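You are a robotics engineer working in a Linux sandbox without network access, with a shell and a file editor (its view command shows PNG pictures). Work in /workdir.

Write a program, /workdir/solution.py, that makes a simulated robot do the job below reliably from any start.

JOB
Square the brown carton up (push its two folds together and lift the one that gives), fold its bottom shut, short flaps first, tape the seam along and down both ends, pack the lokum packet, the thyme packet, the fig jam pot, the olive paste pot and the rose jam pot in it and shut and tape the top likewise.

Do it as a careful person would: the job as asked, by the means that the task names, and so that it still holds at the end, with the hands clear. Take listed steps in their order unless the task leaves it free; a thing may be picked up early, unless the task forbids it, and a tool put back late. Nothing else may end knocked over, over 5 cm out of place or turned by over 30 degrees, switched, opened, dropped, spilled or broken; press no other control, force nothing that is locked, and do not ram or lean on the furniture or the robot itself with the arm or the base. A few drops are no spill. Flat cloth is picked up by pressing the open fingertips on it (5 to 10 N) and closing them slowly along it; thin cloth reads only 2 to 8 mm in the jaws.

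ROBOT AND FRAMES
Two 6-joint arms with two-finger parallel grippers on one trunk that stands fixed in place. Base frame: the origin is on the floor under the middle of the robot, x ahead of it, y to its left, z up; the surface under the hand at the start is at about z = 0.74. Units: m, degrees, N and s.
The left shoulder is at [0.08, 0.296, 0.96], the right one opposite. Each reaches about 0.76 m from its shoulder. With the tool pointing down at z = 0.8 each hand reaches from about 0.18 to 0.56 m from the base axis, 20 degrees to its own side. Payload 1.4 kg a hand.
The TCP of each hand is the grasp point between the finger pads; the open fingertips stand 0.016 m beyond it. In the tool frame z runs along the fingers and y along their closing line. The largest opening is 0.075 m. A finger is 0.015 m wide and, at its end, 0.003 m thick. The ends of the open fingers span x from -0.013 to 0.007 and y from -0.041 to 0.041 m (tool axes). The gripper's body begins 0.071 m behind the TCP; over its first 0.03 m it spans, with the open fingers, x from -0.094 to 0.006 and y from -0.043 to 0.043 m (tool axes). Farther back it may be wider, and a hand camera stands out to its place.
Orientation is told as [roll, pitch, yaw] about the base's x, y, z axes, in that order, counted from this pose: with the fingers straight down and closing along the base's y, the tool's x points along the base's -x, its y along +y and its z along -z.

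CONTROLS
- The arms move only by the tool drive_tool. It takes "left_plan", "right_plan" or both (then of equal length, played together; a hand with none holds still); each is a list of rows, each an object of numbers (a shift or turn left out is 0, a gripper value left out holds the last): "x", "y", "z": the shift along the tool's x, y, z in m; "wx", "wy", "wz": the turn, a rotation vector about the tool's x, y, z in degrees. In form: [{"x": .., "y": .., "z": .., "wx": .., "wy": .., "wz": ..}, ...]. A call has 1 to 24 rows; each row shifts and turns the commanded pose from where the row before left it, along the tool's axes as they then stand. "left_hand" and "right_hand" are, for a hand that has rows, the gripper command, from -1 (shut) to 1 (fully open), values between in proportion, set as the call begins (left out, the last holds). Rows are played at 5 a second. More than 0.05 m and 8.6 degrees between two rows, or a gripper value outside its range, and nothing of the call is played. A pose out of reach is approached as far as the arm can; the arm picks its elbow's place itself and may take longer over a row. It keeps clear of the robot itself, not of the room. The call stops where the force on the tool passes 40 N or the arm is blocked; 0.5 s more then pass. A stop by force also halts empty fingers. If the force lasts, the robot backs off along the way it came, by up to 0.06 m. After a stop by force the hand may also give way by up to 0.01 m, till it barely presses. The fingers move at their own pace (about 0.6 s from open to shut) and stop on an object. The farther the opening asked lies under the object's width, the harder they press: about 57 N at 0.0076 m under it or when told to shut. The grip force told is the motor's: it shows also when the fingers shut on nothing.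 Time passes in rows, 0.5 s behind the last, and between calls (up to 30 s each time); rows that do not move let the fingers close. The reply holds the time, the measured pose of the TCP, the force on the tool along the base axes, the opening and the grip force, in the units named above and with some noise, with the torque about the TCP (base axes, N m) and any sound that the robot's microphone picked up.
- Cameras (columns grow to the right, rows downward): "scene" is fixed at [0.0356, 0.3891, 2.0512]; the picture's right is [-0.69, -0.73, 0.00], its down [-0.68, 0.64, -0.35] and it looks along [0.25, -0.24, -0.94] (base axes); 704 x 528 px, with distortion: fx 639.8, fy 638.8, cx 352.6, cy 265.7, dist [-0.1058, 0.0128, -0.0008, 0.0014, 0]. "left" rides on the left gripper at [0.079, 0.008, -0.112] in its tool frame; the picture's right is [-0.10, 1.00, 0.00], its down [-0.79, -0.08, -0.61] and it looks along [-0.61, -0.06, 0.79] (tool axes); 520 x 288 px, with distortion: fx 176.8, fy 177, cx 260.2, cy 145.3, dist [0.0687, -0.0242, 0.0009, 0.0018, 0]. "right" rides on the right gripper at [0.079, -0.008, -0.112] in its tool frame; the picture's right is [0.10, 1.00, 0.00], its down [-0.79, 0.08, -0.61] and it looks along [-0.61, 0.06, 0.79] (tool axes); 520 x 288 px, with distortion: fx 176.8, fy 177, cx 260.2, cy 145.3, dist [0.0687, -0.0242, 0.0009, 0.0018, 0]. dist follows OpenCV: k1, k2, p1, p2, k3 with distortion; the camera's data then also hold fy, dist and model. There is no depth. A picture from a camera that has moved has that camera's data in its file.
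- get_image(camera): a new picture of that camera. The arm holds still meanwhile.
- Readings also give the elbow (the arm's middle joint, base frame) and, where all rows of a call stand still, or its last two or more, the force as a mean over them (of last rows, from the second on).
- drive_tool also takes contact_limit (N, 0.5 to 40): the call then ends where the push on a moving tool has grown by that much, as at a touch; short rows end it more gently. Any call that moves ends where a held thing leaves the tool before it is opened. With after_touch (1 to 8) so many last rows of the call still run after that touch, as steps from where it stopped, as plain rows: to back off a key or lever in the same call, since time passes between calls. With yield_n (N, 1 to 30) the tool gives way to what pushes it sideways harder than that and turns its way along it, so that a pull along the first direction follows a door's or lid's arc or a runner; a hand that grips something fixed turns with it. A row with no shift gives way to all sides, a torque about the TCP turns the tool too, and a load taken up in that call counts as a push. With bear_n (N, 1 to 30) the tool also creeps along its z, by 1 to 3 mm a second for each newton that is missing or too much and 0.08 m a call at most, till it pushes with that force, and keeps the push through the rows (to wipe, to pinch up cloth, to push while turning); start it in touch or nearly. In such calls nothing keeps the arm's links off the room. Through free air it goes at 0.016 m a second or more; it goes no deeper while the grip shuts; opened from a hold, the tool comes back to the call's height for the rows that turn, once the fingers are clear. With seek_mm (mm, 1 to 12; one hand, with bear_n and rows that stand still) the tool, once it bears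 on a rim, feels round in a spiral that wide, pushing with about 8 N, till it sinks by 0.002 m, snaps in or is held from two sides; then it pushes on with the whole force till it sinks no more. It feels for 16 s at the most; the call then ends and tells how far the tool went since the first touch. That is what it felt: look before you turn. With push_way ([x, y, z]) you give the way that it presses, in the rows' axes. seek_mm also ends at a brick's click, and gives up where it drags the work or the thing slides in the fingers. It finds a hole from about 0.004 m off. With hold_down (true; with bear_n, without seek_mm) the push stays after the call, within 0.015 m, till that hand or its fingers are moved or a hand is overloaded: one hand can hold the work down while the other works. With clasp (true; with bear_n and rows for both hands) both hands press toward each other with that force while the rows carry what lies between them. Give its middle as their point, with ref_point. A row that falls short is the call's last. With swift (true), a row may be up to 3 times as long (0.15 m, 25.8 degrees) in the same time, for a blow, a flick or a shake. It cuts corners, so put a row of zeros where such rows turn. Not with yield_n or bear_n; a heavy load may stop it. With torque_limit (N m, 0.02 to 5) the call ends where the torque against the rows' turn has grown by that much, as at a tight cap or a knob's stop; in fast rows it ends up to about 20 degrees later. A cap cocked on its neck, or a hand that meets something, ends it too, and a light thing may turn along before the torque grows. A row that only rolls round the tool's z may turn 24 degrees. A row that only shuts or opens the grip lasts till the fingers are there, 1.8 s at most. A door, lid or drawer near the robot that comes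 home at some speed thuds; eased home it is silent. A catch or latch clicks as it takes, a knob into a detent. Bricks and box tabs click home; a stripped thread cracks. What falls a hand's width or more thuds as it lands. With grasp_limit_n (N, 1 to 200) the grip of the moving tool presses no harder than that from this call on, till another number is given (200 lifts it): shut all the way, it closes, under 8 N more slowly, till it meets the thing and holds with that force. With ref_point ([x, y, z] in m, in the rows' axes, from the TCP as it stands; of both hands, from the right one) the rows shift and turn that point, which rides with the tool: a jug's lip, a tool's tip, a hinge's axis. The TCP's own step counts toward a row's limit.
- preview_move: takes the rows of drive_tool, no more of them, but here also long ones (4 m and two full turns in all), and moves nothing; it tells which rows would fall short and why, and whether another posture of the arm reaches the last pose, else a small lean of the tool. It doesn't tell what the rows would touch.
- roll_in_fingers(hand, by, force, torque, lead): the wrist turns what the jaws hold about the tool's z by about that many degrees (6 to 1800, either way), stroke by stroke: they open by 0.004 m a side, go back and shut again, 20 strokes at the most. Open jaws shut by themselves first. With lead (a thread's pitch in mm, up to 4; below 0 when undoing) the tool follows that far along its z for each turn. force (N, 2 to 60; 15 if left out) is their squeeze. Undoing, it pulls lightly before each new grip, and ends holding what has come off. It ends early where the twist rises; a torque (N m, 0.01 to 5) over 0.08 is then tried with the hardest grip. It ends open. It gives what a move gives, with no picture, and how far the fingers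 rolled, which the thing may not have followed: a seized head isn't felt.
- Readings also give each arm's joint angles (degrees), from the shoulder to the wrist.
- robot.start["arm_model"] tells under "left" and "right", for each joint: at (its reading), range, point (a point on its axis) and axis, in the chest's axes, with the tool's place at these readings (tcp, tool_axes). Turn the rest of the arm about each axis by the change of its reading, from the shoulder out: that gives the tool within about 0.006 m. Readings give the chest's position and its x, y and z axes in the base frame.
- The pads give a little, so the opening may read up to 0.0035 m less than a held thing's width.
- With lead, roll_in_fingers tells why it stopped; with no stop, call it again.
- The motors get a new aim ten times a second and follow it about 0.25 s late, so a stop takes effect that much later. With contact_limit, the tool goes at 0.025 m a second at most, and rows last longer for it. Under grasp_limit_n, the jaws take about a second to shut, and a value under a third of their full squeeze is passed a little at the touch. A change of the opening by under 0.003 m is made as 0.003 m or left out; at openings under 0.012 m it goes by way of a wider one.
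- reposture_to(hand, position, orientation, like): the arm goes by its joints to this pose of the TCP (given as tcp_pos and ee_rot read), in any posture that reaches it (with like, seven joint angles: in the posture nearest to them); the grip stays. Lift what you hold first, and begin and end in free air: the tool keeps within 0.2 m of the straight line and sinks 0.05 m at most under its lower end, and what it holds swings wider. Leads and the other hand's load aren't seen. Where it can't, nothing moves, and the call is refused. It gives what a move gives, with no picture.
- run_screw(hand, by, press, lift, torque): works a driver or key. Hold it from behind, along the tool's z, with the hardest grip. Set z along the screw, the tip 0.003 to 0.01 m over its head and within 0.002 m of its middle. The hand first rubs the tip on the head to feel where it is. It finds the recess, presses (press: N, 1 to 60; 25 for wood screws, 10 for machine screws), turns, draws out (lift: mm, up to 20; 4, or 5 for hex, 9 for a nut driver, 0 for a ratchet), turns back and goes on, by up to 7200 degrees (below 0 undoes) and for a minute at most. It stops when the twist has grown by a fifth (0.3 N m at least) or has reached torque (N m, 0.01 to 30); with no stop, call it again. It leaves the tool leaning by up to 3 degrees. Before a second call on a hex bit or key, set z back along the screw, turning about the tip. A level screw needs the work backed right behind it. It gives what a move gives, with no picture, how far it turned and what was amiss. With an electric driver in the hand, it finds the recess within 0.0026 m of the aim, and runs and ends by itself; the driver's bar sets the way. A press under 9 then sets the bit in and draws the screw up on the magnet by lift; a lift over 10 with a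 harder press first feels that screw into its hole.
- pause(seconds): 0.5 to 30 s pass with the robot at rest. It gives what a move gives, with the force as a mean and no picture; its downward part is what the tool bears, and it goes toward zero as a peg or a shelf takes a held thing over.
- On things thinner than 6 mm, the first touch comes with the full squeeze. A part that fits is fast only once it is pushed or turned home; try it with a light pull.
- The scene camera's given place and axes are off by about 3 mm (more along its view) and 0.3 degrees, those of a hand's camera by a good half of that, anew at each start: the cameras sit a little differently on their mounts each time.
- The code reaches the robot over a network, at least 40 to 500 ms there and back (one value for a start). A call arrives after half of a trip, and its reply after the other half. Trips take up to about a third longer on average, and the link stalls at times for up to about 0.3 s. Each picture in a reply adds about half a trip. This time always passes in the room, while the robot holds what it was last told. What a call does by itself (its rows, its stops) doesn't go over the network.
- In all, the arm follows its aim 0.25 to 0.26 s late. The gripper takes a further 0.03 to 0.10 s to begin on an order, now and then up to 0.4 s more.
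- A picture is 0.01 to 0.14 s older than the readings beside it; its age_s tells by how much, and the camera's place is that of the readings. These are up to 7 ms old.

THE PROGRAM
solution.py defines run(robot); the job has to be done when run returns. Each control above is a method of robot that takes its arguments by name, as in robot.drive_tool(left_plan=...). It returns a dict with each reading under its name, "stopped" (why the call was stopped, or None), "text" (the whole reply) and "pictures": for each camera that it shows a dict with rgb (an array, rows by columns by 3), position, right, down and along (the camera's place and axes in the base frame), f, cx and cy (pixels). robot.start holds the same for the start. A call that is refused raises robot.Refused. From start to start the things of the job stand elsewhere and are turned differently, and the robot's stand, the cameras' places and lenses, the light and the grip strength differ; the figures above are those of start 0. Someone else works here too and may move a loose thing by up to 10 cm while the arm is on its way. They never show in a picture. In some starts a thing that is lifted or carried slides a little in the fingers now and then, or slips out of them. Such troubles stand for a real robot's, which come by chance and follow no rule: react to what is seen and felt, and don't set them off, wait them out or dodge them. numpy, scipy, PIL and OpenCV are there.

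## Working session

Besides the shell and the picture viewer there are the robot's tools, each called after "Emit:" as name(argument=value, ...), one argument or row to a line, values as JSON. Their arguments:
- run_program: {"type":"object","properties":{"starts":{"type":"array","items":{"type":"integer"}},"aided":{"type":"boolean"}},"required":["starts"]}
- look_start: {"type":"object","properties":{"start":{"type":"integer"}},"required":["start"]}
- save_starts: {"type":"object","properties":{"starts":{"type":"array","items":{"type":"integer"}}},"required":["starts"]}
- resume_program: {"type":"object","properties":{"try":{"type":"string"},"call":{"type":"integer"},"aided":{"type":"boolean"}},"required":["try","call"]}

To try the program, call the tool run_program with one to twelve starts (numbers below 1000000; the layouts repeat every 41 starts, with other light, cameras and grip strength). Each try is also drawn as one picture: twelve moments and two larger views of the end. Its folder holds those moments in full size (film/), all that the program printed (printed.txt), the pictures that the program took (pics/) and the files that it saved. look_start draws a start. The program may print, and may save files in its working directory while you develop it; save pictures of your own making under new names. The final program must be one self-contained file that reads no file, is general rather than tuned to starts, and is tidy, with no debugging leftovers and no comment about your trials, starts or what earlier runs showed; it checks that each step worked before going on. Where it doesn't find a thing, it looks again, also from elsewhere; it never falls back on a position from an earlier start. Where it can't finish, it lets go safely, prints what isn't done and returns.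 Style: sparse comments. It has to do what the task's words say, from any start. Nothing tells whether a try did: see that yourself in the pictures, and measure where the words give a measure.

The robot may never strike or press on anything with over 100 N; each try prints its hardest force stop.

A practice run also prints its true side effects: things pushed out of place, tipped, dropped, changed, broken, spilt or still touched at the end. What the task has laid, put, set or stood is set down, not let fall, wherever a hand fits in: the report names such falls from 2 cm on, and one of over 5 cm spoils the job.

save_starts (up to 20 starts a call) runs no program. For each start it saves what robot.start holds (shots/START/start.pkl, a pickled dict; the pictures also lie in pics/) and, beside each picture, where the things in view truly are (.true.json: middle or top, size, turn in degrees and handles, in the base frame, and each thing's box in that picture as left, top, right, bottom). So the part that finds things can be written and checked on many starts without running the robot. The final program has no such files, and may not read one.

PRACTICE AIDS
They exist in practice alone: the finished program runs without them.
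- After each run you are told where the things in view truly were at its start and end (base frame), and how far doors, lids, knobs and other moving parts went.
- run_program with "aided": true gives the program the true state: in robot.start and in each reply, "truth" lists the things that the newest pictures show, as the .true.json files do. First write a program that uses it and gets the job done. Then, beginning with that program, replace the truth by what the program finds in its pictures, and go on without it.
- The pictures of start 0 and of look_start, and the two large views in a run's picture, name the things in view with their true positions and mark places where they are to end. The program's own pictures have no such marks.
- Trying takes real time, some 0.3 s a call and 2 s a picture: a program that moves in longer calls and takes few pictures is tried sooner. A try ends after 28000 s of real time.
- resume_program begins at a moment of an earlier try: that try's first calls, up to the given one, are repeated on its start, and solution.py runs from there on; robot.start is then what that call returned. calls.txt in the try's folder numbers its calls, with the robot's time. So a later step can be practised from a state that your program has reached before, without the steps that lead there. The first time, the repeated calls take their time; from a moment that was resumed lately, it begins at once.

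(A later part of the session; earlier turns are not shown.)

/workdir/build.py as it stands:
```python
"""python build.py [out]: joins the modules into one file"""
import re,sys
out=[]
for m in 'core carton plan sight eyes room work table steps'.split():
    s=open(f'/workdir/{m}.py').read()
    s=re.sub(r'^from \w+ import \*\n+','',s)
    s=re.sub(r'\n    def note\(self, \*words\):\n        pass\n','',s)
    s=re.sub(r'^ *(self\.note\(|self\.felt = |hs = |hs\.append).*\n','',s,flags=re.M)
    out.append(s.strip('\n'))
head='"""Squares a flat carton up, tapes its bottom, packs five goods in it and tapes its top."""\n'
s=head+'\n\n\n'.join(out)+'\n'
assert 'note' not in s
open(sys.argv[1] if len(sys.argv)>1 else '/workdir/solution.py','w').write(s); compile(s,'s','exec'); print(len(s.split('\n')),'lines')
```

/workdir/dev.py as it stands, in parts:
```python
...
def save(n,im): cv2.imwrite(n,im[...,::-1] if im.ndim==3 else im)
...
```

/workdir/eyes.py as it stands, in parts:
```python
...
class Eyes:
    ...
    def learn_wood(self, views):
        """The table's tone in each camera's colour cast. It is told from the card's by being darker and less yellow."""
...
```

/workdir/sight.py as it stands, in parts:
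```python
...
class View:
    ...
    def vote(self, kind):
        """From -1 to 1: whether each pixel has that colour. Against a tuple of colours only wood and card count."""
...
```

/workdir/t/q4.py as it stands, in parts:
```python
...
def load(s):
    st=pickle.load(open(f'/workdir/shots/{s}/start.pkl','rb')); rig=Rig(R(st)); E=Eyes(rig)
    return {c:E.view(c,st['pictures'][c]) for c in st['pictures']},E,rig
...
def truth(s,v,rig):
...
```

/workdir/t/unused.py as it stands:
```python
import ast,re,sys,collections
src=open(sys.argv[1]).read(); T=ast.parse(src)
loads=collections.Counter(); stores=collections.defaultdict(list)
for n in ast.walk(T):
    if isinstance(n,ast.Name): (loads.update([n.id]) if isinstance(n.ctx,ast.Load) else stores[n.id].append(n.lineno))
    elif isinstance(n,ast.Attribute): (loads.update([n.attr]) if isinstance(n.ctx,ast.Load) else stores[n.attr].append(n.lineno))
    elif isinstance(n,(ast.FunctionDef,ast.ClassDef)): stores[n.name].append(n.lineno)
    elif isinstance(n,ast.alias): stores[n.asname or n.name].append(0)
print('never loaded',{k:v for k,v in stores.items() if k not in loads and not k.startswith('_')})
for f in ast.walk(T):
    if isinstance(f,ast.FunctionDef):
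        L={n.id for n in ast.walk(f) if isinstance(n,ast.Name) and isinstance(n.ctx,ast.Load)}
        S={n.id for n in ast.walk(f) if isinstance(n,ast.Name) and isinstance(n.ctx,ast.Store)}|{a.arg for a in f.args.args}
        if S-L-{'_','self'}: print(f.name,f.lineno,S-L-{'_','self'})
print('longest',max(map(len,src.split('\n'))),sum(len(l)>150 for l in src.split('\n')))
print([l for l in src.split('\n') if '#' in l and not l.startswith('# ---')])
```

```bash
cd /workdir && cat t/q5.py && sed -n 1,120p sight.py && grep -n "learn_wood" *.py | grep -v solution
```

```text
import sys; sys.path.insert(0,'/workdir'); sys.path.insert(0,'/workdir/t')
from q4 import *
T=pickle.load(open('/workdir/t/woodtruth.pkl','rb')); D={c:[] for c in ('scene','left','right')}
for s in STARTS:
    views,E,rig=load(s); E.learn_wood(list(views.values()))
    for c in views:
        if (s,c) in T:
            d=E.wood[c]-T[s,c][0]; D[c].append(d)
            if abs(d[1])>.1 or abs(d[2])>.02: print(s,c,E.wood[c],T[s,c][0])
for c in D: print(c,np.percentile(D[c],[0,5,50,95,100],axis=0).T.round(3).tolist())
D={c:[] for c in D}; t0=time.process_time(); n=0
for r in sorted(glob.glob('/workdir/runs/08[1-7]*')):
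    if not os.path.exists(r+'/shots.pkl'): continue
    S=pickle.load(open(r+'/shots.pkl','rb'))
    if S[0]['n']>20: continue
    views=load_views(os.path.basename(r),[s['n'] for s in S[:27]]); E.wood={c:V(4.1,.55,-.02) for c in D}
    for v in views: v.wood=E.wood
    E.learn_wood(views[:3]); first=dict(E.wood); E.learn_wood(views); n+=1
    for c in D:
        d=E.wood[c]-S[-1]['wood'][c]; D[c].append(d)
        if abs(d[1])>.05 or abs(d[2])>.012: print(r[-12:],c,E.wood[c],S[-1]['wood'][c])
for c in D: print(c,np.percentile(D[c],[0,5,50,95,100],axis=0).T.round(3).tolist())
print(n,(time.process_time()-t0)/n)
from plan import *

# ---------------------------------------------------------------- pictures

CORNERS = np.array([[a, b, c] for a in (-1, 1) for b in (-1, 1) for c in (-1, 1)], float)


def tones(rgb):
    """Brightness, redness and yellowness."""
    r, g, b = np.moveaxis(np.log(rgb + np.float32(3)), -1, 0)
    return np.stack([(r + g + b) / 3, r - b, g - (r + b) / 2], -1)


def over(x, level, soft):
    return np.clip(0.5 + (x - level) / (2 * soft), 0, 1)


def under(x, level, soft):
    return 1 - over(x, level, soft)


def card_colour(light, red, yellow):
    doubt = np.maximum(over(red, 0.4, 0.1), under(light, -1.1, 0.2))
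    return 0.5 * doubt + (1 - doubt) * over(red, -0.2, 0.06) * over(yellow, 0.035, 0.025) * under(yellow, 0.22, 0.04)


# Each takes brightness, redness and yellowness, counted from those of the table.
COLOURS = {
    'card': card_colour,
    'wood': lambda light, red, yellow: over(red, -0.3, 0.06) * under(red, 0.22, 0.06) * under(abs(yellow), 0.04, 0.02),
    'pale': lambda light, red, yellow: over(light, 0.3, 0.15) * under(red, -0.2, 0.06) * under(abs(yellow - 0.04), 0.08, 0.03),
    'white': lambda light, red, yellow: over(light, 0.66, 0.12) * under(red, -0.35, 0.05) * under(abs(yellow - 0.015), 0.04, 0.02),
    'purple': lambda light, red, yellow: under(yellow, -0.22, 0.12) * under(red, -0.25, 0.15),
    'yellow': lambda light, red, yellow: over(yellow - 0.3 * red, 0.15, 0.04) * over(red, 0.1, 0.2),
    'green': lambda light, red, yellow: over(yellow, 0.17, 0.08) * under(red - yellow, -0.5, 0.1),
    'amber': lambda light, red, yellow: over(yellow, 0.11, 0.04) * under(yellow - 0.3 * red, 0.15, 0.03) * over(red, 0.02, 0.1),
    'warm': lambda light, red, yellow: over(red, 0.19, 0.08),
    'pink': lambda light, red, yellow: under(yellow, -0.14, 0.06) * over(red, -0.3, 0.1),
    'fig': lambda light, red, yellow: over(red, 0.19, 0.08) * under(yellow, 0.09, 0.03),
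    'olive': lambda light, red, yellow: over(yellow, 0.17, 0.06) * under(red - yellow, -0.15, 0.06),
    'red': lambda light, red, yellow: under(yellow, -0.18, 0.1) * over(red, 0.1, 0.15),
}
LABELLED = ('purple', 'yellow', 'green')


def lookup(image, uv, outside=0):
    flat = np.float32(uv).reshape(-1, uv.shape[-2], 2)
    out = cv2.remap(image, flat, None, cv2.INTER_LINEAR, borderValue=[outside] * 4)
    return out.reshape(uv.shape[:-1] + image.shape[2:])


class View:
    """A picture with its camera's true pose; `free` is 0 where the robot hides the room."""

    def __init__(self, camera, picture, pose, balls, wood):
        self.camera, self.pose, self.rgb, self.wood = camera, pose, picture['rgb'], wood
        self.f = V(picture['f'], picture.get('fy', picture['f']))
        self.centre = V(picture['cx'], picture['cy'])
        self.lens = np.array(picture.get('dist', np.zeros(5)), float)
        self.matrix = np.array([[self.f[0], 0, self.centre[0]], [0, self.f[1], self.centre[1]], [0, 0, 1]])
        self.tone = tones(cv2.GaussianBlur(self.rgb.astype(np.float32), (0, 0), 0.7))
        self.robot = np.zeros(self.rgb.shape[:2], np.uint8)
        for ball in balls:
            ray = ball[:3] - pose.p
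            if np.linalg.norm(ray) > 1.5 * ball[3] + 0.012 and ray @ pose.R[:, 2] > 0.02:
                across = axes(ray, x=V(0.36, 0.48, 0.8))[:, :2] * (1.15 * ball[3] + 0.006 + 0.012 * np.linalg.norm(ray))
                rim = self.project(ball[:3] + np.array([across @ V(cosd(a), sind(a)) for a in range(0, 360, 30)]), True)
                cv2.fillConvexPoly(self.robot, np.int32(rim), 1)
        self.refresh()

    def refresh(self):
        """Works out anew what depends on the wood's tone."""
        redness = cv2.GaussianBlur(self.tone[..., 1], (0, 0), 1) - self.wood[self.camera][1]
        grey = ndi.binary_opening(redness < -0.26) | (self.tone[..., 0] < 2.6)
        self.free = np.float32(~ndi.binary_dilation((self.robot > 0) & grey, iterations=3))
        self.free[[0, 1, -2, -1]] = self.free[:, [0, 1, -2, -1]] = 0
        self.kept = {}

    def project(self, points, clamp=False):
        local = (points - self.pose.p) @ self.pose.R
        xy = local[..., :2] / np.maximum(local[..., 2:], 1e-3)
        r2 = (xy ** 2).sum(-1, keepdims=True)
        k1, k2, p1, p2, k3 = self.lens
        near = np.minimum(r2, 3.0)
        bent = xy * (1 + near * (k1 + near * (k2 + near * k3)))
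        bent = bent + (r2 < 3) * (2 * xy * (xy @ V(p2, p1))[..., None] + near * V(p2, p1))
        uv = np.clip(bent * self.f + self.centre, -4000, 4000)
        return uv if clamp else np.where(local[..., 2:] > 0.02, uv, -99)

    def rays(self, uv):
        flat = cv2.undistortPointsIter(np.float64(uv).reshape(-1, 1, 2), self.matrix, self.lens, None, None, (3, 30, 1e-9))
        local = np.column_stack([flat.reshape(-1, 2), np.ones(len(flat))])
        return local / np.linalg.norm(local, axis=1, keepdims=True)

    def vote(self, kind):
        """From -1 to 1: whether each pixel has that colour. Against a tuple of colours only wood and card count."""
        if kind not in self.kept and isinstance(kind, tuple):
            self.kept[kind] = np.max([*map(self.vote, kind), -np.maximum(self.vote('wood'), self.vote('card')).clip(0)], 0)
        elif kind not in self.kept:
            tone = self.tone - self.wood[self.camera]
            if kind in ('card', 'wood'):
                tone[..., 2] = cv2.GaussianBlur(tone[..., 2], (0, 0), 1.2)
            vote = np.float32(COLOURS[kind](*np.moveaxis(tone, -1, 0)) * 2 - 1) * self.free
            if kind in LABELLED:
                for blob in cv2.findContours(np.uint8(vote > 0.3), cv2.RETR_EXTERNAL, cv2.CHAIN_APPROX_SIMPLE)[0]:
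                    if len(blob) > 6:
                        cv2.fillConvexPoly(vote, cv2.convexHull(blob), 1)
            self.kept[kind] = vote
        return self.kept[kind]

    def slopes(self):
        if 'slopes' not in self.kept:
            grain = V(0.02, 0.025, 0.02) + V(0.3, 0.6, 0.6) * np.exp(-self.tone[..., :1])
            self.kept['slopes'] = [np.float32(cv2.Sobel(self.tone, -1, *d, scale=1 / 8) / grain) for d in ((1, 0), (0, 1))]
        return self.kept['slopes']

    def contrast(self, uv, normal, offsets):
        """How strong an edge of that normal is, at each offset from each place: 0 to 1."""
        along = normal[:, ::-1] * V(-1, 1)
        grid = (uv[:, None, None] + offsets[:, None, None] * normal[:, None, None]
eyes.py:40:    def learn_wood(self, views):
work.py:242:        self.eyes.learn_wood(views)
work.py:251:        self.eyes.learn_wood(views)
```

```bash
cd /workdir && sed -n 222,275p work.py && cat t/q4.py && timeout 500 python t/q5.py 2>&1 | tail -30
```

```text
        share = [in_sight(places, frames, points) for points in marks]
        good = np.argsort(np.maximum(np.linalg.norm(places - marks[0].mean(0), axis=1), 0.55) - np.minimum(share[0], 0.5), kind='stable')[:400]
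        good = [k for k in good if space.clearance(arm_balls(arm, joints[k], hand_balls(0))).min() > 0.05]
        chosen, apart = [], np.full(len(good), 200.0)
        for _ in range(count):
            chosen.append(good[np.argmax(apart * (1 + share[0][good] + share[1][good]))])
            apart = np.minimum(apart, np.linalg.norm((joints[good] - joints[chosen[-1]]) * V(1, 1, 1, 1, 1, 0.6), axis=1))
        views = []
        while chosen:
            chosen.sort(key=lambda k: -np.abs(joints[k] - arm.joints).max())
            self.travel(hand, arm.forward(joints[chosen.pop()]), 0, margin=0.035)
            views += self.views(hand)
        self.park(hand)
        return views

    def survey(self):
        """Finds the arms' errors. Gives the views that this took."""
        for hand in SIDE:
            self.park(hand)
        views = self.views()
        self.eyes.learn_wood(views)
        leaflet = find_leaflet(views[:1], find_front(views[:1]))
        if leaflet is not None:
            self.things['unknown'][1:] = leaflet_boxes(leaflet)
        board = on_table(*(V(0.66, -0.15, 0) if leaflet is None else leaflet))
        marks = [board @ np.array([[x, y, 1.8 * x] for x in (0.02, 0.11) for y in (-0.15, 0, 0.15)]),
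                 board @ np.array([[x, y, 0] for x in (-0.3, -0.12) for y in (-0.15, 0.15)])]
        for hand in SIDE:
            views += self.tour(hand, marks)
        self.eyes.learn_wood(views)
        matches = match_features(views)
        self.eyes.calibrate(views, matches, (0.1, 0.07, 0.05, 0.03, 0.02, 0.015, 0.01, 0.007))
        self.eyes.calibrate(views, matches, (0.012, 0.009, 0.006, 0.005, 0.004, 0.004), find_flat(views))
        for arm in self.arms.values():
            arm.rebase()
        return views

    def seek(self, what, hand, finder, middle, views=None):
        """What the finder makes of the views; where that is nothing, of wider ones from other places."""
        views = views or self.views('scene', hand)
        for radius in (0.1, 0.14, 0.18, None):
            found = finder(views)
            if found is not None:
                return found
            if radius is None:
                raise Trouble(f'the {what} is not to be seen')
            self.watch(hand, ring(V(*middle[:2], TABLE), radius, 0.03), 0.25 + radius, [self.camera_place(hand)])
            views = self.views('scene', hand)

    def table_near(self, point, radius):
        return near(point, radius) & (ndi.maximum_filter(self.ground, 7) > 0.3)

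    def locate(self, name, hand, views=None, middle=None, radius=0.14):
        """Finds a thing near its last place or near the middle given. A good is most likely right there, or on the tray."""
import sys; sys.path.insert(0,'/workdir')
from harness import *
from eyes import given_pose
import json
class R:
    def __init__(s,st): s.start=st
def load(s):
    st=pickle.load(open(f'/workdir/shots/{s}/start.pkl','rb')); rig=Rig(R(st)); E=Eyes(rig)
    return {c:E.view(c,st['pictures'][c]) for c in st['pictures']},E,rig
def robot_mask(v,rig):
    balls=np.vstack([arm_balls(a,a.joints,hand_balls(a.width)) for a in rig.arms.values()]); m=np.zeros(v.rgb.shape[:2],np.uint8); pose=v.pose
    for ball in balls:
        ray=ball[:3]-pose.p
        if np.linalg.norm(ray)>1.5*ball[3]+.012 and ray@pose.R[:,2]>.02:
            ac=axes(ray,x=V(.36,.48,.8))[:,:2]*(1.15*ball[3]+.006+.012*np.linalg.norm(ray))
            cv2.fillConvexPoly(m,np.int32(v.project(ball[:3]+np.array([ac@V(cosd(a),sind(a)) for a in range(0,360,30)]),True)),1)
    return np.float32(m==0)
def truth(s,v,rig):
    T={}
    for c in ('left','right','scene'):
        d=json.load(open(f'/workdir/shots/{s}/pics/000_{c}.true.json')); T.update({t['name']:t for t in (d if isinstance(d,list) else d['things'])})
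    P=np.array([t['centre'] for k,t in T.items() if k.startswith('brown') and 'centre' in t and 'inside' not in k]); free=robot_mask(v,rig)
    def get(pts):
        uv=v.project(pts[None]); return lookup(v.tone,uv)[0][lookup(free,uv)[0]>.99]
    card=get(np.vstack([P+V(x,y,0) for x in np.linspace(-.02,.02,5) for y in np.linspace(-.02,.02,5)]))
    G=(GRID[::2,::2]+TABLE*Z).reshape(-1,3); d=np.linalg.norm(G[:,None,:2]-P[:,:2],axis=2).min(1)
    w=get(G[(d>.11)&(d<.2)&(G[:,0]>P[:,0].mean()-.08)&(G[:,0]<P[:,0].mean()+.12)])
    if len(card)<30 or len(w)<60: return None
    card=np.median(card,0); w=w[(abs(w[:,1]-card[1])<.17)&(w[:,0]<card[0])]
    return (np.median(w,0),card) if len(w)>40 else None
STARTS=sorted(int(s) for s in os.listdir('/workdir/shots'))
if __name__=='__main__':
    out={}
    for s in STARTS:
        views,E,rig=load(s)
        for c,v in views.items():
            if (t:=truth(s,v,rig)): out[s,c]=t
    pickle.dump(out,open('/workdir/t/woodtruth.pkl','wb'))
    for c in ('scene','left','right'):
        W=np.array([t[0] for k,t in out.items() if k[1]==c]); D=np.array([t[1]-t[0] for k,t in out.items() if k[1]==c])
        if len(W): print(c,len(W),np.percentile(W,[0,5,25,50,75,95,100],axis=0).T.round(2).tolist(),'\n   card',np.percentile(D,[0,5,50,95,100],axis=0).T.round(2).tolist())
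    print(sorted([(round(float(t[0][1]),2),k) for k,t in out.items()])[-14:])
33 scene [ 4.215  0.54  -0.02 ] [ 4.124  0.663 -0.011]
5024 right [ 4.267  0.479 -0.015] [ 4.098  0.582 -0.017]
5030 right [ 4.087  0.619 -0.011] [ 3.962  0.724 -0.01 ]
5032 scene [ 3.998  0.536 -0.001] [3.962 0.645 0.003]
scene [[-0.106, -0.054, 0.009, 0.112, 0.207], [-0.123, -0.064, -0.019, 0.004, 0.012], [-0.009, -0.005, -0.001, 0.006, 0.011]]
left [[-0.047, -0.02, 0.026, 0.104, 0.182], [-0.032, -0.026, -0.005, 0.011, 0.029], [-0.008, -0.004, -0.001, 0.001, 0.016]]
right [[-0.166, -0.061, 0.023, 0.127, 0.169], [-0.105, -0.083, -0.036, -0.003, 0.023], [-0.006, -0.005, -0.002, 0.005, 0.012]]
/083_start31 right [ 3.919  0.676 -0.002] [ 3.995  0.61  -0.009]
/084_start38 right [ 3.835  0.703 -0.043] [ 3.917  0.64  -0.046]
/085_start43 right [4.048 0.677 0.007] [4.123 0.621 0.001]
/085_start85 right [ 4.018  0.741 -0.019] [ 4.144  0.622 -0.031]
/085_start96 right [ 4.017  0.713 -0.016] [ 4.083  0.661 -0.021]
/087_start43 right [4.047 0.677 0.007] [4.122 0.621 0.   ]
/087_start96 right [ 4.016  0.713 -0.016] [ 4.08   0.662 -0.02 ]
scene [[-0.051, -0.027, -0.001, 0.011, 0.022], [-0.024, -0.005, 0.001, 0.015, 0.04], [-0.003, -0.001, 0.0, 0.005, 0.005]]
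left [[-0.082, -0.028, -0.005, 0.01, 0.023], [-0.008, -0.004, 0.002, 0.018, 0.041], [-0.002, -0.001, 0.0, 0.003, 0.006]]
right [[-0.126, -0.076, -0.015, 0.014, 0.028], [-0.04, -0.003, 0.008, 0.063, 0.119], [-0.003, -0.001, 0.001, 0.007, 0.012]]
40 1.607209516875
```

```bash
cd /workdir && ls shots | wc -l && cat > t/q10.py <<'EOF'
import sys; sys.path.insert(0,'/workdir'); sys.path.insert(0,'/workdir/t')
from q4 import *
ims=[]
for s in map(int,sys.argv[1:]):
    views,E,rig=load(s); E.learn_wood(list(views.values()))
    for c,v in views.items():
        t=truth(s,v,rig)
        print(s,c,E.wood[c].round(3),t and t[0].round(3),t and t[1].round(3))
    v=views['scene']
    a=cv2.resize(v.rgb,(440,330)); b=cv2.resize(np.uint8(np.dstack([v.vote('card').clip(0),v.vote('wood').clip(0),v.vote('pale').clip(0)])*255),(440,330))
    ims.append(np.vstack([a,b]))
from PIL import Image
Image.fromarray(np.hstack(ims)).save('/workdir/v/a.png')
EOF
python t/q10.py 6062 6014 6015 6065
```

```text
180
6062 scene [ 4.149  0.271 -0.023] [ 4.162  0.307 -0.026] [4.519 0.319 0.048]
6062 right [ 4.376  0.444 -0.031] [ 4.367  0.475 -0.031] [4.822 0.48  0.039]
6062 left [ 4.179  0.453 -0.033] [ 4.175  0.462 -0.031] [4.505 0.496 0.03 ]
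6014 scene [ 4.136  0.363 -0.021] [ 3.854  0.503 -0.011] [4.31  0.501 0.058]
6014 right [ 3.943  0.55  -0.027] [ 3.844  0.626 -0.025] [4.269 0.587 0.049]
6014 left [ 3.885  0.54  -0.013] [ 3.791  0.529 -0.006] [4.225 0.554 0.052]
6015 scene [3.867 0.644 0.004] [3.698 0.814 0.008] [4.235 0.692 0.079]
6015 right [ 3.969  0.627 -0.014] [ 4.004  0.634 -0.014] [4.389 0.635 0.052]
6015 left [3.636 0.794 0.028] None None
6065 scene [ 4.311  0.371 -0.02 ] [ 4.275  0.388 -0.021] [4.562 0.464 0.055]
6065 right [ 4.515  0.397 -0.003] [ 4.414  0.398 -0.005] [4.827 0.451 0.07 ]
6065 left [ 4.404  0.439 -0.018] [ 4.288  0.452 -0.017] [4.662 0.507 0.053]
```

View /workdir/v/a.png

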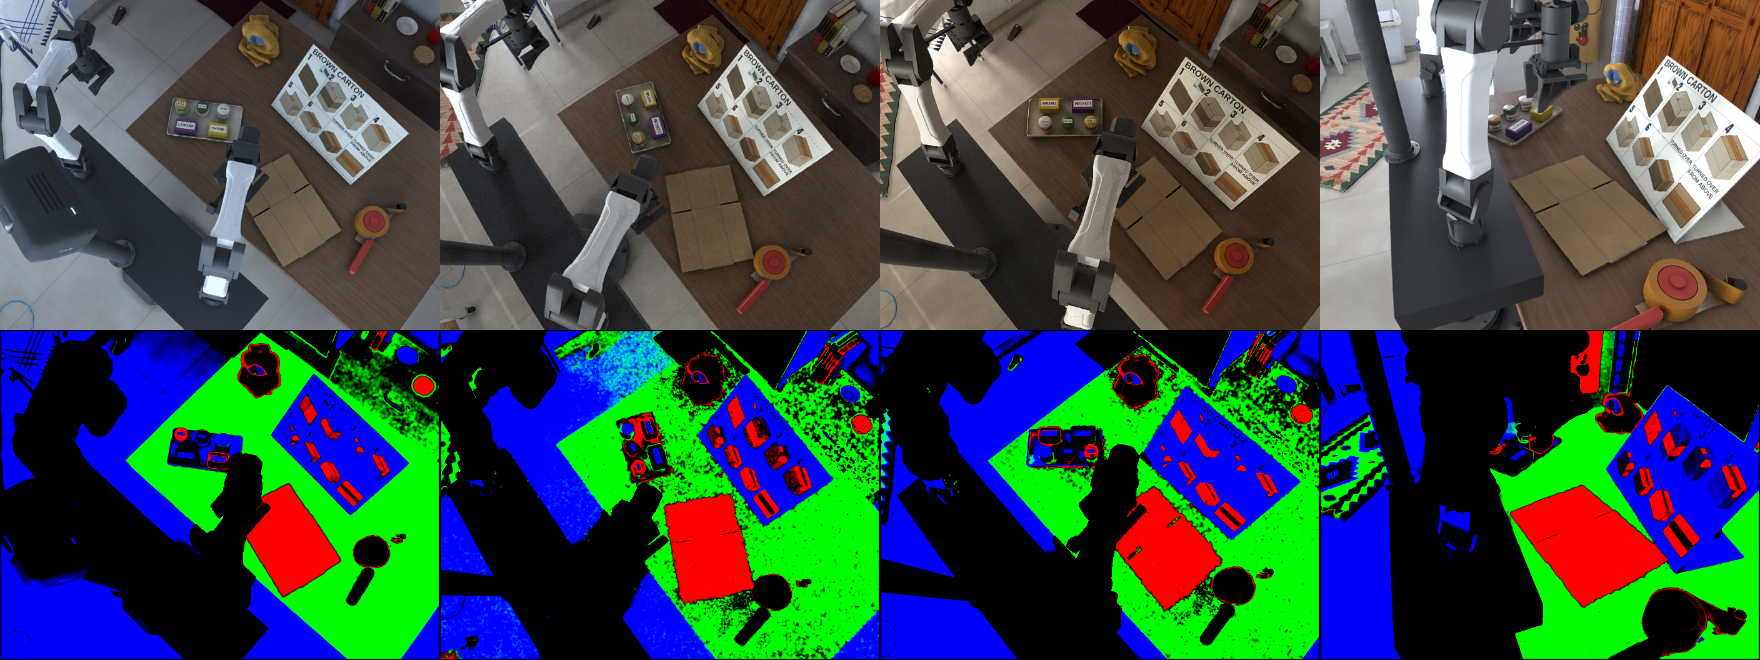

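```bash
cd /workdir && python build.py && python t/unused.py solution.py; python -c "import solution" && cp solution.py old/solution_089.py; python -c "print([s%41 for s in (120,6062,6015,6014,6040,5044,5020,6057)])"
```

```text
2681 lines
never loaded {'run': [2665]}
hide 756 {'eye'}
longest 163 8
["# Joint offsets, the base's tilt and shift, and the camera's turn and shift on its mount.", '# The arms stop this short of the trunk.', '# Each takes brightness, redness and yellowness, counted from those of the table.', '# Colour, half sizes, and whether it is round.', "# The colour of a pot's body, by that of its lid.", '# Half the length, half the width, and the height.', '# Where the hand lets go of each good, across and along the carton.']
[38, 35, 29, 28, 13, 1, 18, 30]
```

Emit:
run_program(
  starts=[120,6062,6015,6014,6040,5044,5020,6057],
)

```text
start 120: the program ran to its end; ended at 1803 s after 1035 calls; force stops 0; side effects: none; picture: runs/096_start120/film.png
truly, at the start (base frame, m): brown carton middle [0.336, -0.141, 0.742], turned -79.0 degrees; lokum packet middle [0.295, 0.153, 0.759], turned 34.0 degrees; brown carton inside top [0.292, -0.149, 0.813], turned -79.0 degrees; thyme packet middle [0.394, 0.22, 0.761], turned 34.0 degrees; fig jam pot middle [0.226, 0.201, 0.765], turned 34.0 degrees; olive paste pot middle [0.293, 0.246, 0.765], turned 34.0 degrees; rose jam pot middle [0.359, 0.29, 0.765], turned 34.0 degrees; brown carton left wall middle [0.331, -0.111, 0.748], turned to 2.0 degrees (shut 90.0, open 0.0); brown carton left bottom flap middle [0.25, -0.126, 0.748], turned to 0.0 degrees (shut 90.0, open 0.0); brown carton front bottom flap middle [0.251, -0.156, 0.742], turned to 0.0 degrees (shut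 90.0, open 0.0); brown carton left top flap middle [0.412, -0.096, 0.748], turned to 0.0 degrees (shut 90.0, open 0.0); brown carton front top flap middle [0.421, -0.125, 0.742], turned to 0.0 degrees (shut 90.0, open 0.0); cream gift tray middle [0.326, 0.222, 0.746], turned 34.0 degrees; brown carton back wall middle [0.362, -0.278, 0.751], turned to 178.0 degrees (shut 90.0, open 0.0); brown carton back bottom flap middle [0.277, -0.294, 0.751], turned to 0.0 degrees (shut 90.0, open 0.0); brown carton back top flap middle [0.447, -0.262, 0.751], turned to 0.0 degrees (shut 90.0, open 0.0)
truly, at the end (base frame, m): brown carton middle [0.344, -0.116, 0.792], turned 131.0 degrees; cream gift tray middle [0.331, 0.22, 0.746], turned 35.0 degrees
truly, parts that move: brown carton left wall turns from 90 (shut) to 0 (open) degrees: 2 at the start, 2 to 116.1 on the way, 87.2 at the end; brown carton left bottom flap turns from 90 (shut) to 0 (open) degrees: 0 at the start, -0.4 to 150 on the way, 89.7 at the end; brown carton front bottom flap turns from 90 (shut) to 0 (open) degrees: 0 at the start, -3.2 to 90.3 on the way, 90 at the end; brown carton left top flap turns from 90 (shut) to 0 (open) degrees: 0 at the start, -68 to 122.1 on the way, 90 at the end; brown carton front top flap turns from 90 (shut) to 0 (open) degrees: 0 at the start, -3.8 to 90.3 on the way, 90.3 at the end; brown carton back wall turns from 90 (shut) to 0 (open) degrees: 178 at the start, 63.9 to 178 on the way, 92.8 at the end; brown carton back bottom flap turns from 90 (shut) to 0 (open) degrees: 0 at the start, -3.1 to 90.4 on the way, 90 at the end; brown carton back top flap turns from 90 (shut) to 0 (open) degrees: 0 at the start, -2.3 to 90.7 on the way, 90.3 at the end
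The carton is packed and taped.

start 6062: the program ran to its end; ended at 1616 s after 1013 calls; force stops 0; side effects: none; picture: runs/096_start6062/film.png
truly, at the start (base frame, m): brown carton middle [0.466, -0.225, 0.742], turned -108.0 degrees; lokum packet middle [0.431, 0.178, 0.759], turned -56.0 degrees; brown carton inside top [0.424, -0.212, 0.813], turned -108.0 degrees; thyme packet middle [0.498, 0.079, 0.761], turned -56.0 degrees; fig jam pot middle [0.478, 0.247, 0.765], turned -56.0 degrees; olive paste pot middle [0.523, 0.181, 0.765], turned -56.0 degrees; rose jam pot middle [0.568, 0.115, 0.765], turned -56.0 degrees; brown carton left bottom flap middle [0.397, -0.172, 0.748], turned to 0.0 degrees (shut 90.0, open 0.0); brown carton front bottom flap middle [0.384, -0.199, 0.742], turned to 0.0 degrees (shut 90.0, open 0.0); brown carton left wall middle [0.476, -0.197, 0.748], turned to 2.0 degrees (shut 90.0, open 0.0); brown carton back bottom flap middle [0.342, -0.333, 0.751], turned to 0.0 degrees (shut 90.0, open 0.0); brown carton back wall middle [0.424, -0.359, 0.751], turned to 178.0 degrees (shut 90.0, open 0.0); brown carton left top flap middle [0.554, -0.222, 0.748], turned to 0.0 degrees (shut 90.0, open 0.0); brown carton front top flap middle [0.549, -0.251, 0.742], turned to 0.0 degrees (shut 90.0, open 0.0); brown carton back top flap middle [0.507, -0.385, 0.751], turned to 0.0 degrees (shut 90.0, open 0.0); cream gift tray middle [0.5, 0.147, 0.746], turned -56.0 degrees
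truly, at the end (base frame, m): brown carton middle [0.36, -0.147, 0.792], turned 137.0 degrees; red tape gun middle [0.562, -0.562, 0.769], turned 7.0 degrees
truly, parts that move: brown carton left bottom flap turns from 90 (shut) to 0 (open) degrees: 0 at the start, 0 to 141.8 on the way, 89.7 at the end; brown carton front bottom flap turns from 90 (shut) to 0 (open) degrees: 0 at the start, -3.8 to 90.3 on the way, 90 at the end; brown carton left wall turns from 90 (shut) to 0 (open) degrees: 2 at the start, 2 to 116.1 on the way, 87.2 at the end; brown carton back bottom flap turns from 90 (shut) to 0 (open) degrees: 0 at the start, -2.5 to 90.7 on the way, 90 at the end; brown carton back wall turns from 90 (shut) to 0 (open) degrees: 178 at the start, 63.9 to 178 on the way, 92.8 at the end; brown carton left top flap turns from 90 (shut) to 0 (open) degrees: 0 at the start, -71.7 to 125.9 on the way, 89.8 at the end; brown carton front top flap turns from 90 (shut) to 0 (open) degrees: 0 at the start, -4.4 to 90.1 on the way, 90.1 at the end; brown carton back top flap turns from 90 (shut) to 0 (open) degrees: 0 at the start, -2.9 to 90.6 on the way, 90.2 at the end
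The carton is packed and taped.

start 6015: the program ran to its end; ended at 1571 s after 1056 calls; force stops 0; side effects: none; picture: runs/096_start6015/film.png
truly, at the start (base frame, m): brown carton middle [0.459, -0.171, 0.742], turned -95.0 degrees; lokum packet middle [0.535, 0.226, 0.759], turned 138.0 degrees; brown carton inside top [0.414, -0.167, 0.813], turned -95.0 degrees; thyme packet middle [0.446, 0.307, 0.761], turned 138.0 degrees; fig jam pot middle [0.504, 0.148, 0.765], turned 138.0 degrees; olive paste pot middle [0.445, 0.202, 0.765], turned 138.0 degrees; rose jam pot middle [0.386, 0.256, 0.765], turned 138.0 degrees; brown carton left bottom flap middle [0.379, -0.134, 0.748], turned to 0.0 degrees (shut 90.0, open 0.0); brown carton front bottom flap middle [0.373, -0.163, 0.742], turned to 0.0 degrees (shut 90.0, open 0.0); brown carton left wall middle [0.461, -0.141, 0.748], turned to 2.0 degrees (shut 90.0, open 0.0); brown carton back bottom flap middle [0.361, -0.303, 0.751], turned to 0.0 degrees (shut 90.0, open 0.0); brown carton left top flap middle [0.544, -0.148, 0.748], turned to 0.0 degrees (shut 90.0, open 0.0); brown carton back wall middle [0.447, -0.31, 0.751], turned to 178.0 degrees (shut 90.0, open 0.0); brown carton front top flap middle [0.545, -0.178, 0.742], turned to 0.0 degrees (shut 90.0, open 0.0); brown carton back top flap middle [0.533, -0.317, 0.751], turned to 0.0 degrees (shut 90.0, open 0.0); cream gift tray middle [0.46, 0.24, 0.746], turned 138.0 degrees
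truly, at the end (base frame, m): brown carton middle [0.271, -0.07, 0.793], turned 135.0 degrees; lokum packet middle [0.536, 0.256, 0.759], turned 150.0 degrees; brown carton inside top [0.321, -0.018, 0.748], turned 135.0 degrees; thyme packet middle [0.432, 0.316, 0.761], turned 150.0 degrees; fig jam pot middle [0.523, 0.173, 0.765], turned 150.0 degrees; olive paste pot middle [0.454, 0.214, 0.765], turned 150.0 degrees; rose jam pot middle [0.385, 0.254, 0.765], turned 150.0 degrees; red tape gun middle [0.484, -0.499, 0.769], turned 46.0 degrees; cream gift tray middle [0.46, 0.254, 0.746], turned 150.0 degrees
truly, parts that move: brown carton left bottom flap turns from 90 (shut) to 0 (open) degrees: 0 at the start, -0.2 to 150.4 on the way, 89.7 at the end; brown carton front bottom flap turns from 90 (shut) to 0 (open) degrees: 0 at the start, -3.1 to 90.3 on the way, 89.7 at the end; brown carton left wall turns from 90 (shut) to 0 (open) degrees: 2 at the start, 2 to 115.1 on the way, 87.2 at the end; brown carton back bottom flap turns from 90 (shut) to 0 (open) degrees: 0 at the start, -2.6 to 90.6 on the way, 89.7 at the end; brown carton left top flap turns from 90 (shut) to 0 (open) degrees: 0 at the start, -78 to 0 on the way, -39 at the end; brown carton back wall turns from 90 (shut) to 0 (open) degrees: 178 at the start, 64.9 to 178 on the way, 92.8 at the end; brown carton front top flap turns from 90 (shut) to 0 (open) degrees: 0 at the start, -1.7 to 2 on the way, -1.4 at the end; brown carton back top flap turns from 90 (shut) to 0 (open) degrees: 0 at the start, -4.8 to 2.3 on the way, 1.2 at the end
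Stopped: the short flaps do not stay out of the way. Not done: packing the lokum packet, packing the thyme packet, packing the fig jam pot, packing the olive paste pot, packing the rose jam pot, the short top flaps, the long top flaps, taping the top, putting the tape gun and the tray back.

start 6014: the program ran to its end; ended at 1523 s after 861 calls; force stops 0; side effects: none; picture: runs/096_start6014/film.png
truly, at the start (base frame, m): brown carton middle [0.56, -0.197, 0.742], turned -117.0 degrees; lokum packet middle [0.59, 0.105, 0.759], turned 68.0 degrees; brown carton inside top [0.52, -0.177, 0.813], turned -117.0 degrees; thyme packet middle [0.634, 0.217, 0.761], turned 68.0 degrees; fig jam pot middle [0.506, 0.106, 0.765], turned 68.0 degrees; olive paste pot middle [0.536, 0.181, 0.765], turned 68.0 degrees; rose jam pot middle [0.565, 0.255, 0.765], turned 68.0 degrees; brown carton back bottom flap middle [0.419, -0.282, 0.751], turned to 0.0 degrees (shut 90.0, open 0.0); brown carton front bottom flap middle [0.483, -0.157, 0.742], turned to 0.0 degrees (shut 90.0, open 0.0); brown carton left bottom flap middle [0.5, -0.132, 0.748], turned to 0.0 degrees (shut 90.0, open 0.0); brown carton back wall middle [0.495, -0.321, 0.751], turned to 178.0 degrees (shut 90.0, open 0.0); brown carton left wall middle [0.573, -0.17, 0.748], turned to 2.0 degrees (shut 90.0, open 0.0); brown carton left top flap middle [0.647, -0.208, 0.748], turned to 0.0 degrees (shut 90.0, open 0.0); brown carton back top flap middle [0.572, -0.361, 0.751], turned to 0.0 degrees (shut 90.0, open 0.0); brown carton front top flap middle [0.636, -0.237, 0.742], turned to 0.0 degrees (shut 90.0, open 0.0)
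truly, at the end (base frame, m): brown carton middle [0.371, -0.123, 0.792], turned 137.0 degrees; red tape gun middle [0.554, -0.52, 0.769], turned 6.0 degrees
truly, parts that move: brown carton back bottom flap turns from 90 (shut) to 0 (open) degrees: 0 at the start, -3.1 to 90.5 on the way, 90 at the end; brown carton front bottom flap turns from 90 (shut) to 0 (open) degrees: 0 at the start, -2.9 to 90.2 on the way, 90 at the end; brown carton left bottom flap turns from 90 (shut) to 0 (open) degrees: 0 at the start, 0 to 148.3 on the way, 89.7 at the end; brown carton back wall turns from 90 (shut) to 0 (open) degrees: 178 at the start, 65.1 to 178 on the way, 92.8 at the end; brown carton left wall turns from 90 (shut) to 0 (open) degrees: 2 at the start, 2 to 114.9 on the way, 87.2 at the end; brown carton left top flap turns from 90 (shut) to 0 (open) degrees: 0 at the start, -66.2 to 125.8 on the way, 90 at the end; brown carton back top flap turns from 90 (shut) to 0 (open) degrees: 0 at the start, -2.9 to 90.5 on the way, 90.3 at the end; brown carton front top flap turns from 90 (shut) to 0 (open) degrees: 0 at the start, -3.6 to 90.2 on the way, 90.1 at the end
The carton is packed and taped.

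start 6040: the program ran to its end; ended at 1432 s after 871 calls; force stops 0; side effects: none; picture: runs/096_start6040/film.png
truly, at the start (base frame, m): brown carton middle [0.45, -0.255, 0.742], turned -116.0 degrees; lokum packet middle [0.43, 0.178, 0.759], turned -75.0 degrees; brown carton inside top [0.41, -0.235, 0.813], turned -116.0 degrees; thyme packet middle [0.462, 0.062, 0.761], turned -75.0 degrees; fig jam pot middle [0.498, 0.227, 0.765], turned -75.0 degrees; olive paste pot middle [0.519, 0.15, 0.765], turned -75.0 degrees; rose jam pot middle [0.54, 0.073, 0.765], turned -75.0 degrees; brown carton left bottom flap middle [0.39, -0.191, 0.748], turned to 0.0 degrees (shut 90.0, open 0.0); brown carton front bottom flap middle [0.373, -0.217, 0.742], turned to 0.0 degrees (shut 90.0, open 0.0); brown carton left wall middle [0.464, -0.228, 0.748], turned to 2.0 degrees (shut 90.0, open 0.0); brown carton back bottom flap middle [0.311, -0.342, 0.751], turned to 0.0 degrees (shut 90.0, open 0.0); brown carton left top flap middle [0.538, -0.264, 0.748], turned to 0.0 degrees (shut 90.0, open 0.0); brown carton back wall middle [0.389, -0.38, 0.751], turned to 178.0 degrees (shut 90.0, open 0.0); brown carton right bottom flap middle [0.302, -0.371, 0.744], turned to -0.0 degrees (shut 90.0, open 0.0); brown carton front top flap middle [0.528, -0.293, 0.742], turned to 0.0 degrees (shut 90.0, open 0.0); brown carton right wall middle [0.376, -0.408, 0.744], turned to 2.0 degrees (shut 90.0, open 0.0)
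truly, at the end (base frame, m): brown carton middle [0.362, -0.166, 0.792], turned 139.0 degrees
truly, parts that move: brown carton left bottom flap turns from 90 (shut) to 0 (open) degrees: 0 at the start, 0 to 144.2 on the way, 89.7 at the end; brown carton front bottom flap turns from 90 (shut) to 0 (open) degrees: 0 at the start, -3.2 to 90.3 on the way, 90 at the end; brown carton left wall turns from 90 (shut) to 0 (open) degrees: 2 at the start, 2 to 114.5 on the way, 87.2 at the end; brown carton back bottom flap turns from 90 (shut) to 0 (open) degrees: 0 at the start, -3.1 to 90.6 on the way, 90 at the end; brown carton left top flap turns from 90 (shut) to 0 (open) degrees: 0 at the start, -70 to 122.4 on the way, 90 at the end; brown carton back wall turns from 90 (shut) to 0 (open) degrees: 178 at the start, 65.5 to 178 on the way, 92.8 at the end; brown carton right bottom flap turns from 90 (shut) to 0 (open) degrees: -0 at the start, -0 to 135.7 on the way, 89.7 at the end; brown carton front top flap turns from 90 (shut) to 0 (open) degrees: 0 at the start, -3.1 to 90.3 on the way, 90.2 at the end
The carton is packed and taped.

start 5044: the program ran to its end; ended at 954 s after 465 calls; force stops 0; side effects: w gifts was pushed out of place; picture: runs/096_start5044/film.png
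truly, at the start (base frame, m): lokum packet middle [0.367, 0.141, 0.759], turned -13.0 degrees; brown carton inside top [0.353, -0.155, 0.813], turned -151.0 degrees; thyme packet middle [0.484, 0.113, 0.761], turned -13.0 degrees; fig jam pot middle [0.356, 0.224, 0.765], turned -13.0 degrees; olive paste pot middle [0.434, 0.205, 0.765], turned -13.0 degrees; rose jam pot middle [0.512, 0.187, 0.765], turned -13.0 degrees; brown carton left bottom flap middle [0.361, -0.108, 0.748], turned to 0.0 degrees (shut 90.0, open 0.0); brown carton front bottom flap middle [0.333, -0.119, 0.742], turned to 0.0 degrees (shut 90.0, open 0.0); brown carton left wall middle [0.401, -0.179, 0.748], turned to 2.0 degrees (shut 90.0, open 0.0); brown carton back bottom flap middle [0.211, -0.188, 0.751], turned to 0.0 degrees (shut 90.0, open 0.0); brown carton back wall middle [0.253, -0.263, 0.751], turned to 178.0 degrees (shut 90.0, open 0.0); brown carton right bottom flap middle [0.187, -0.206, 0.744], turned to -0.0 degrees (shut 90.0, open 0.0); brown carton left top flap middle [0.442, -0.251, 0.748], turned to 0.0 degrees (shut 90.0, open 0.0); brown carton right wall middle [0.227, -0.278, 0.744], turned to 2.0 degrees (shut 90.0, open 0.0); cream gift tray middle [0.44, 0.165, 0.746], turned -13.0 degrees; brown carton front top flap middle [0.418, -0.269, 0.742], turned to 0.0 degrees (shut 90.0, open 0.0)
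truly, at the end (base frame, m): brown carton middle [0.459, 0.062, 0.885], turned -5.0 degrees; lokum packet middle [0.365, 0.236, 0.759], turned -17.0 degrees; fig jam pot middle [0.359, 0.319, 0.765], turned -17.0 degrees; red tape gun middle [0.369, -0.63, 0.769], turned 23.0 degrees; cream gift tray middle [0.438, 0.255, 0.746], turned -17.0 degrees
truly, parts that move: brown carton left bottom flap turns from 90 (shut) to 0 (open) degrees: 0 at the start, 0 to 145.9 on the way, 88.4 at the end; brown carton front bottom flap turns from 90 (shut) to 0 (open) degrees: 0 at the start, -3.5 to 89.9 on the way, 48.7 at the end; brown carton left wall turns from 90 (shut) to 0 (open) degrees: 2 at the start, 2 to 116.9 on the way, 87.7 at the end; brown carton back bottom flap turns from 90 (shut) to 0 (open) degrees: 0 at the start, -2.4 to 90.6 on the way, 51.9 at the end; brown carton back wall turns from 90 (shut) to 0 (open) degrees: 178 at the start, 63.1 to 178 on the way, 92.3 at the end; brown carton right bottom flap turns from 90 (shut) to 0 (open) degrees: -0 at the start, -0 to 137.4 on the way, 88.5 at the end; brown carton left top flap turns from 90 (shut) to 0 (open) degrees: 0 at the start, 0 to 0.7 on the way, 0.7 at the end; brown carton right wall turns from 90 (shut) to 0 (open) degrees: 2 at the start, 2 to 116.9 on the way, 87.7 at the end
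Stopped: the carton is not to be seen. Not done: taping the bottom, turning the carton over, packing the lokum packet, packing the thyme packet, packing the fig jam pot, packing the olive paste pot, packing the rose jam pot, the short top flaps, the long top flaps, taping the top, putting the tape gun and the tray back.

start 5020: the program ran to its end; ended at 1515 s after 767 calls; force stops 0; side effects: none; picture: runs/096_start5020/film.png
truly, at the start (base frame, m): brown carton middle [0.361, -0.134, 0.742], turned -94.0 degrees; lokum packet middle [0.456, 0.275, 0.759], turned -98.0 degrees; brown carton inside top [0.316, -0.131, 0.813], turned -94.0 degrees; thyme packet middle [0.439, 0.156, 0.761], turned -98.0 degrees; fig jam pot middle [0.538, 0.293, 0.765], turned -98.0 degrees; olive paste pot middle [0.526, 0.214, 0.765], turned -98.0 degrees; rose jam pot middle [0.514, 0.135, 0.765], turned -98.0 degrees; brown carton left bottom flap middle [0.28, -0.098, 0.748], turned to 0.0 degrees (shut 90.0, open 0.0); brown carton left wall middle [0.363, -0.104, 0.748], turned to 2.0 degrees (shut 90.0, open 0.0); brown carton front bottom flap middle [0.274, -0.128, 0.742], turned to 0.0 degrees (shut 90.0, open 0.0); brown carton left top flap middle [0.445, -0.109, 0.748], turned to 0.0 degrees (shut 90.0, open 0.0); brown carton back bottom flap middle [0.265, -0.268, 0.751], turned to 0.0 degrees (shut 90.0, open 0.0); brown carton back wall middle [0.351, -0.273, 0.751], turned to 178.0 degrees (shut 90.0, open 0.0); brown carton front top flap middle [0.447, -0.14, 0.742], turned to 0.0 degrees (shut 90.0, open 0.0); brown carton back top flap middle [0.437, -0.279, 0.751], turned to 0.0 degrees (shut 90.0, open 0.0); carton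 leaflet middle [0.663, -0.225, 0.873], turned -82.0 degrees
truly, at the end (base frame, m): brown carton middle [0.358, -0.128, 0.792], turned 133.0 degrees; red tape gun middle [0.443, -0.562, 0.769], turned 0.0 degrees
truly, parts that move: brown carton left bottom flap turns from 90 (shut) to 0 (open) degrees: 0 at the start, -0.3 to 144.9 on the way, 89.7 at the end; brown carton left wall turns from 90 (shut) to 0 (open) degrees: 2 at the start, 2 to 116.9 on the way, 87.2 at the end; brown carton front bottom flap turns from 90 (shut) to 0 (open) degrees: 0 at the start, -3.4 to 90.3 on the way, 90 at the end; brown carton left top flap turns from 90 (shut) to 0 (open) degrees: 0 at the start, -68.2 to 127 on the way, 90 at the end; brown carton back bottom flap turns from 90 (shut) to 0 (open) degrees: 0 at the start, -2.8 to 90.6 on the way, 90 at the end; brown carton back wall turns from 90 (shut) to 0 (open) degrees: 178 at the start, 63.1 to 178 on the way, 92.8 at the end; brown carton front top flap turns from 90 (shut) to 0 (open) degrees: 0 at the start, -2.8 to 90.3 on the way, 90.3 at the end; brown carton back top flap turns from 90 (shut) to 0 (open) degrees: 0 at the start, -1.1 to 90.4 on the way, 90.3 at the end
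The carton is packed and taped.

start 6057: the program ran to its end; ended at 1525 s after 857 calls; force stops 0; side effects: none; picture: runs/096_start6057/film.png
truly, at the start (base frame, m): brown carton middle [0.448, -0.235, 0.742], turned -107.0 degrees; lokum packet middle [0.492, 0.172, 0.759], turned -3.0 degrees; brown carton inside top [0.405, -0.222, 0.813], turned -107.0 degrees; thyme packet middle [0.612, 0.166, 0.761], turned -3.0 degrees; fig jam pot middle [0.466, 0.251, 0.765], turned -3.0 degrees; olive paste pot middle [0.546, 0.247, 0.765], turned -3.0 degrees; rose jam pot middle [0.626, 0.244, 0.765], turned -3.0 degrees; brown carton left bottom flap middle [0.378, -0.182, 0.748], turned to 0.0 degrees (shut 90.0, open 0.0); brown carton front bottom flap middle [0.365, -0.21, 0.742], turned to 0.0 degrees (shut 90.0, open 0.0); brown carton left wall middle [0.457, -0.206, 0.748], turned to 2.0 degrees (shut 90.0, open 0.0); brown carton back bottom flap middle [0.324, -0.343, 0.751], turned to 0.0 degrees (shut 90.0, open 0.0); brown carton left top flap middle [0.536, -0.231, 0.748], turned to 0.0 degrees (shut 90.0, open 0.0); brown carton back wall middle [0.407, -0.369, 0.751], turned to 178.0 degrees (shut 90.0, open 0.0); brown carton front top flap middle [0.53, -0.261, 0.742], turned to 0.0 degrees (shut 90.0, open 0.0); brown carton right bottom flap middle [0.319, -0.373, 0.744], turned to -0.0 degrees (shut 90.0, open 0.0); brown carton right wall middle [0.398, -0.398, 0.744], turned to 2.0 degrees (shut 90.0, open 0.0)
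truly, at the end (base frame, m): brown carton middle [0.372, -0.132, 0.792], turned 136.0 degrees
truly, parts that move: brown carton left bottom flap turns from 90 (shut) to 0 (open) degrees: 0 at the start, 0 to 141.5 on the way, 89.7 at the end; brown carton front bottom flap turns from 90 (shut) to 0 (open) degrees: 0 at the start, -4 to 90.3 on the way, 90 at the end; brown carton left wall turns from 90 (shut) to 0 (open) degrees: 2 at the start, 2 to 114 on the way, 87.2 at the end; brown carton back bottom flap turns from 90 (shut) to 0 (open) degrees: 0 at the start, -2.6 to 90.6 on the way, 90 at the end; brown carton left top flap turns from 90 (shut) to 0 (open) degrees: 0 at the start, -67.4 to 119.2 on the way, 90 at the end; brown carton back wall turns from 90 (shut) to 0 (open) degrees: 178 at the start, 66 to 178 on the way, 92.8 at the end; brown carton front top flap turns from 90 (shut) to 0 (open) degrees: 0 at the start, -2.1 to 90.3 on the way, 90.3 at the end; brown carton right bottom flap turns from 90 (shut) to 0 (open) degrees: -0 at the start, -0.1 to 135.6 on the way, 89.7 at the end
The carton is packed and taped.
```

```bash
cd /workdir; ls runs/096_start6015 runs/096_start6015/pics | head -20; ls runs/096_start6015/pics | wc -l;  ls runs/096_start5044/pics | wc -l; cat pu.py; ls runs | tail -20
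```

```text
runs/096_start6015:
calls.txt
film
film.png
pics
printed.txt
solution.py

runs/096_start6015/pics:
000_left.json
000_left.png
000_right.json
000_right.png
000_scene.json
000_scene.png
004_scene.json
004_scene.png
005_left.json
005_left.png
006_right.json
642
280
# pu.py run cols width n[:crop] ... : pictures of an unaided run by their file number
import sys,glob,os,cv2,numpy as np
sys.path.insert(0,'/workdir')
from dev import save,sheet
d=sorted(glob.glob(f'/workdir/runs/{sys.argv[1]}*'))[0]; F={int(os.path.basename(f).split('_')[0]):f for f in glob.glob(d+'/pics/*.png')}; ims=[]
for a in sys.argv[4:]:
    n,_,c=a.partition(':'); n=min(F,key=lambda k:abs(k-int(n))); f=F[n]; im=cv2.imread(f)[...,::-1]
    if 'scene' not in f: im=im[::-1,::-1]
    if c: x0,y0,x1,y1=map(int,c.split(',')); im=im[y0:y1,x0:x1]
    k=float(sys.argv[3])/im.shape[1]; im=cv2.resize(np.ascontiguousarray(im),None,fx=k,fy=k,interpolation=cv2.INTER_CUBIC if k>1 else cv2.INTER_AREA)
    cv2.putText(im,os.path.basename(f)[:-4],(4,14),0,.5,(0,255,255),1); ims.append(im)
save('/workdir/v/a.png',sheet(ims,int(sys.argv[2])))
087_start56
087_start58
087_start62
087_start96
088_start103
088_start120
088_start40
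088_start49
088_start66
088_start73
088_start83
088_start91
096_start120
096_start5020
096_start5044
096_start6014
096_start6015
096_start6040
096_start6057
096_start6062
```

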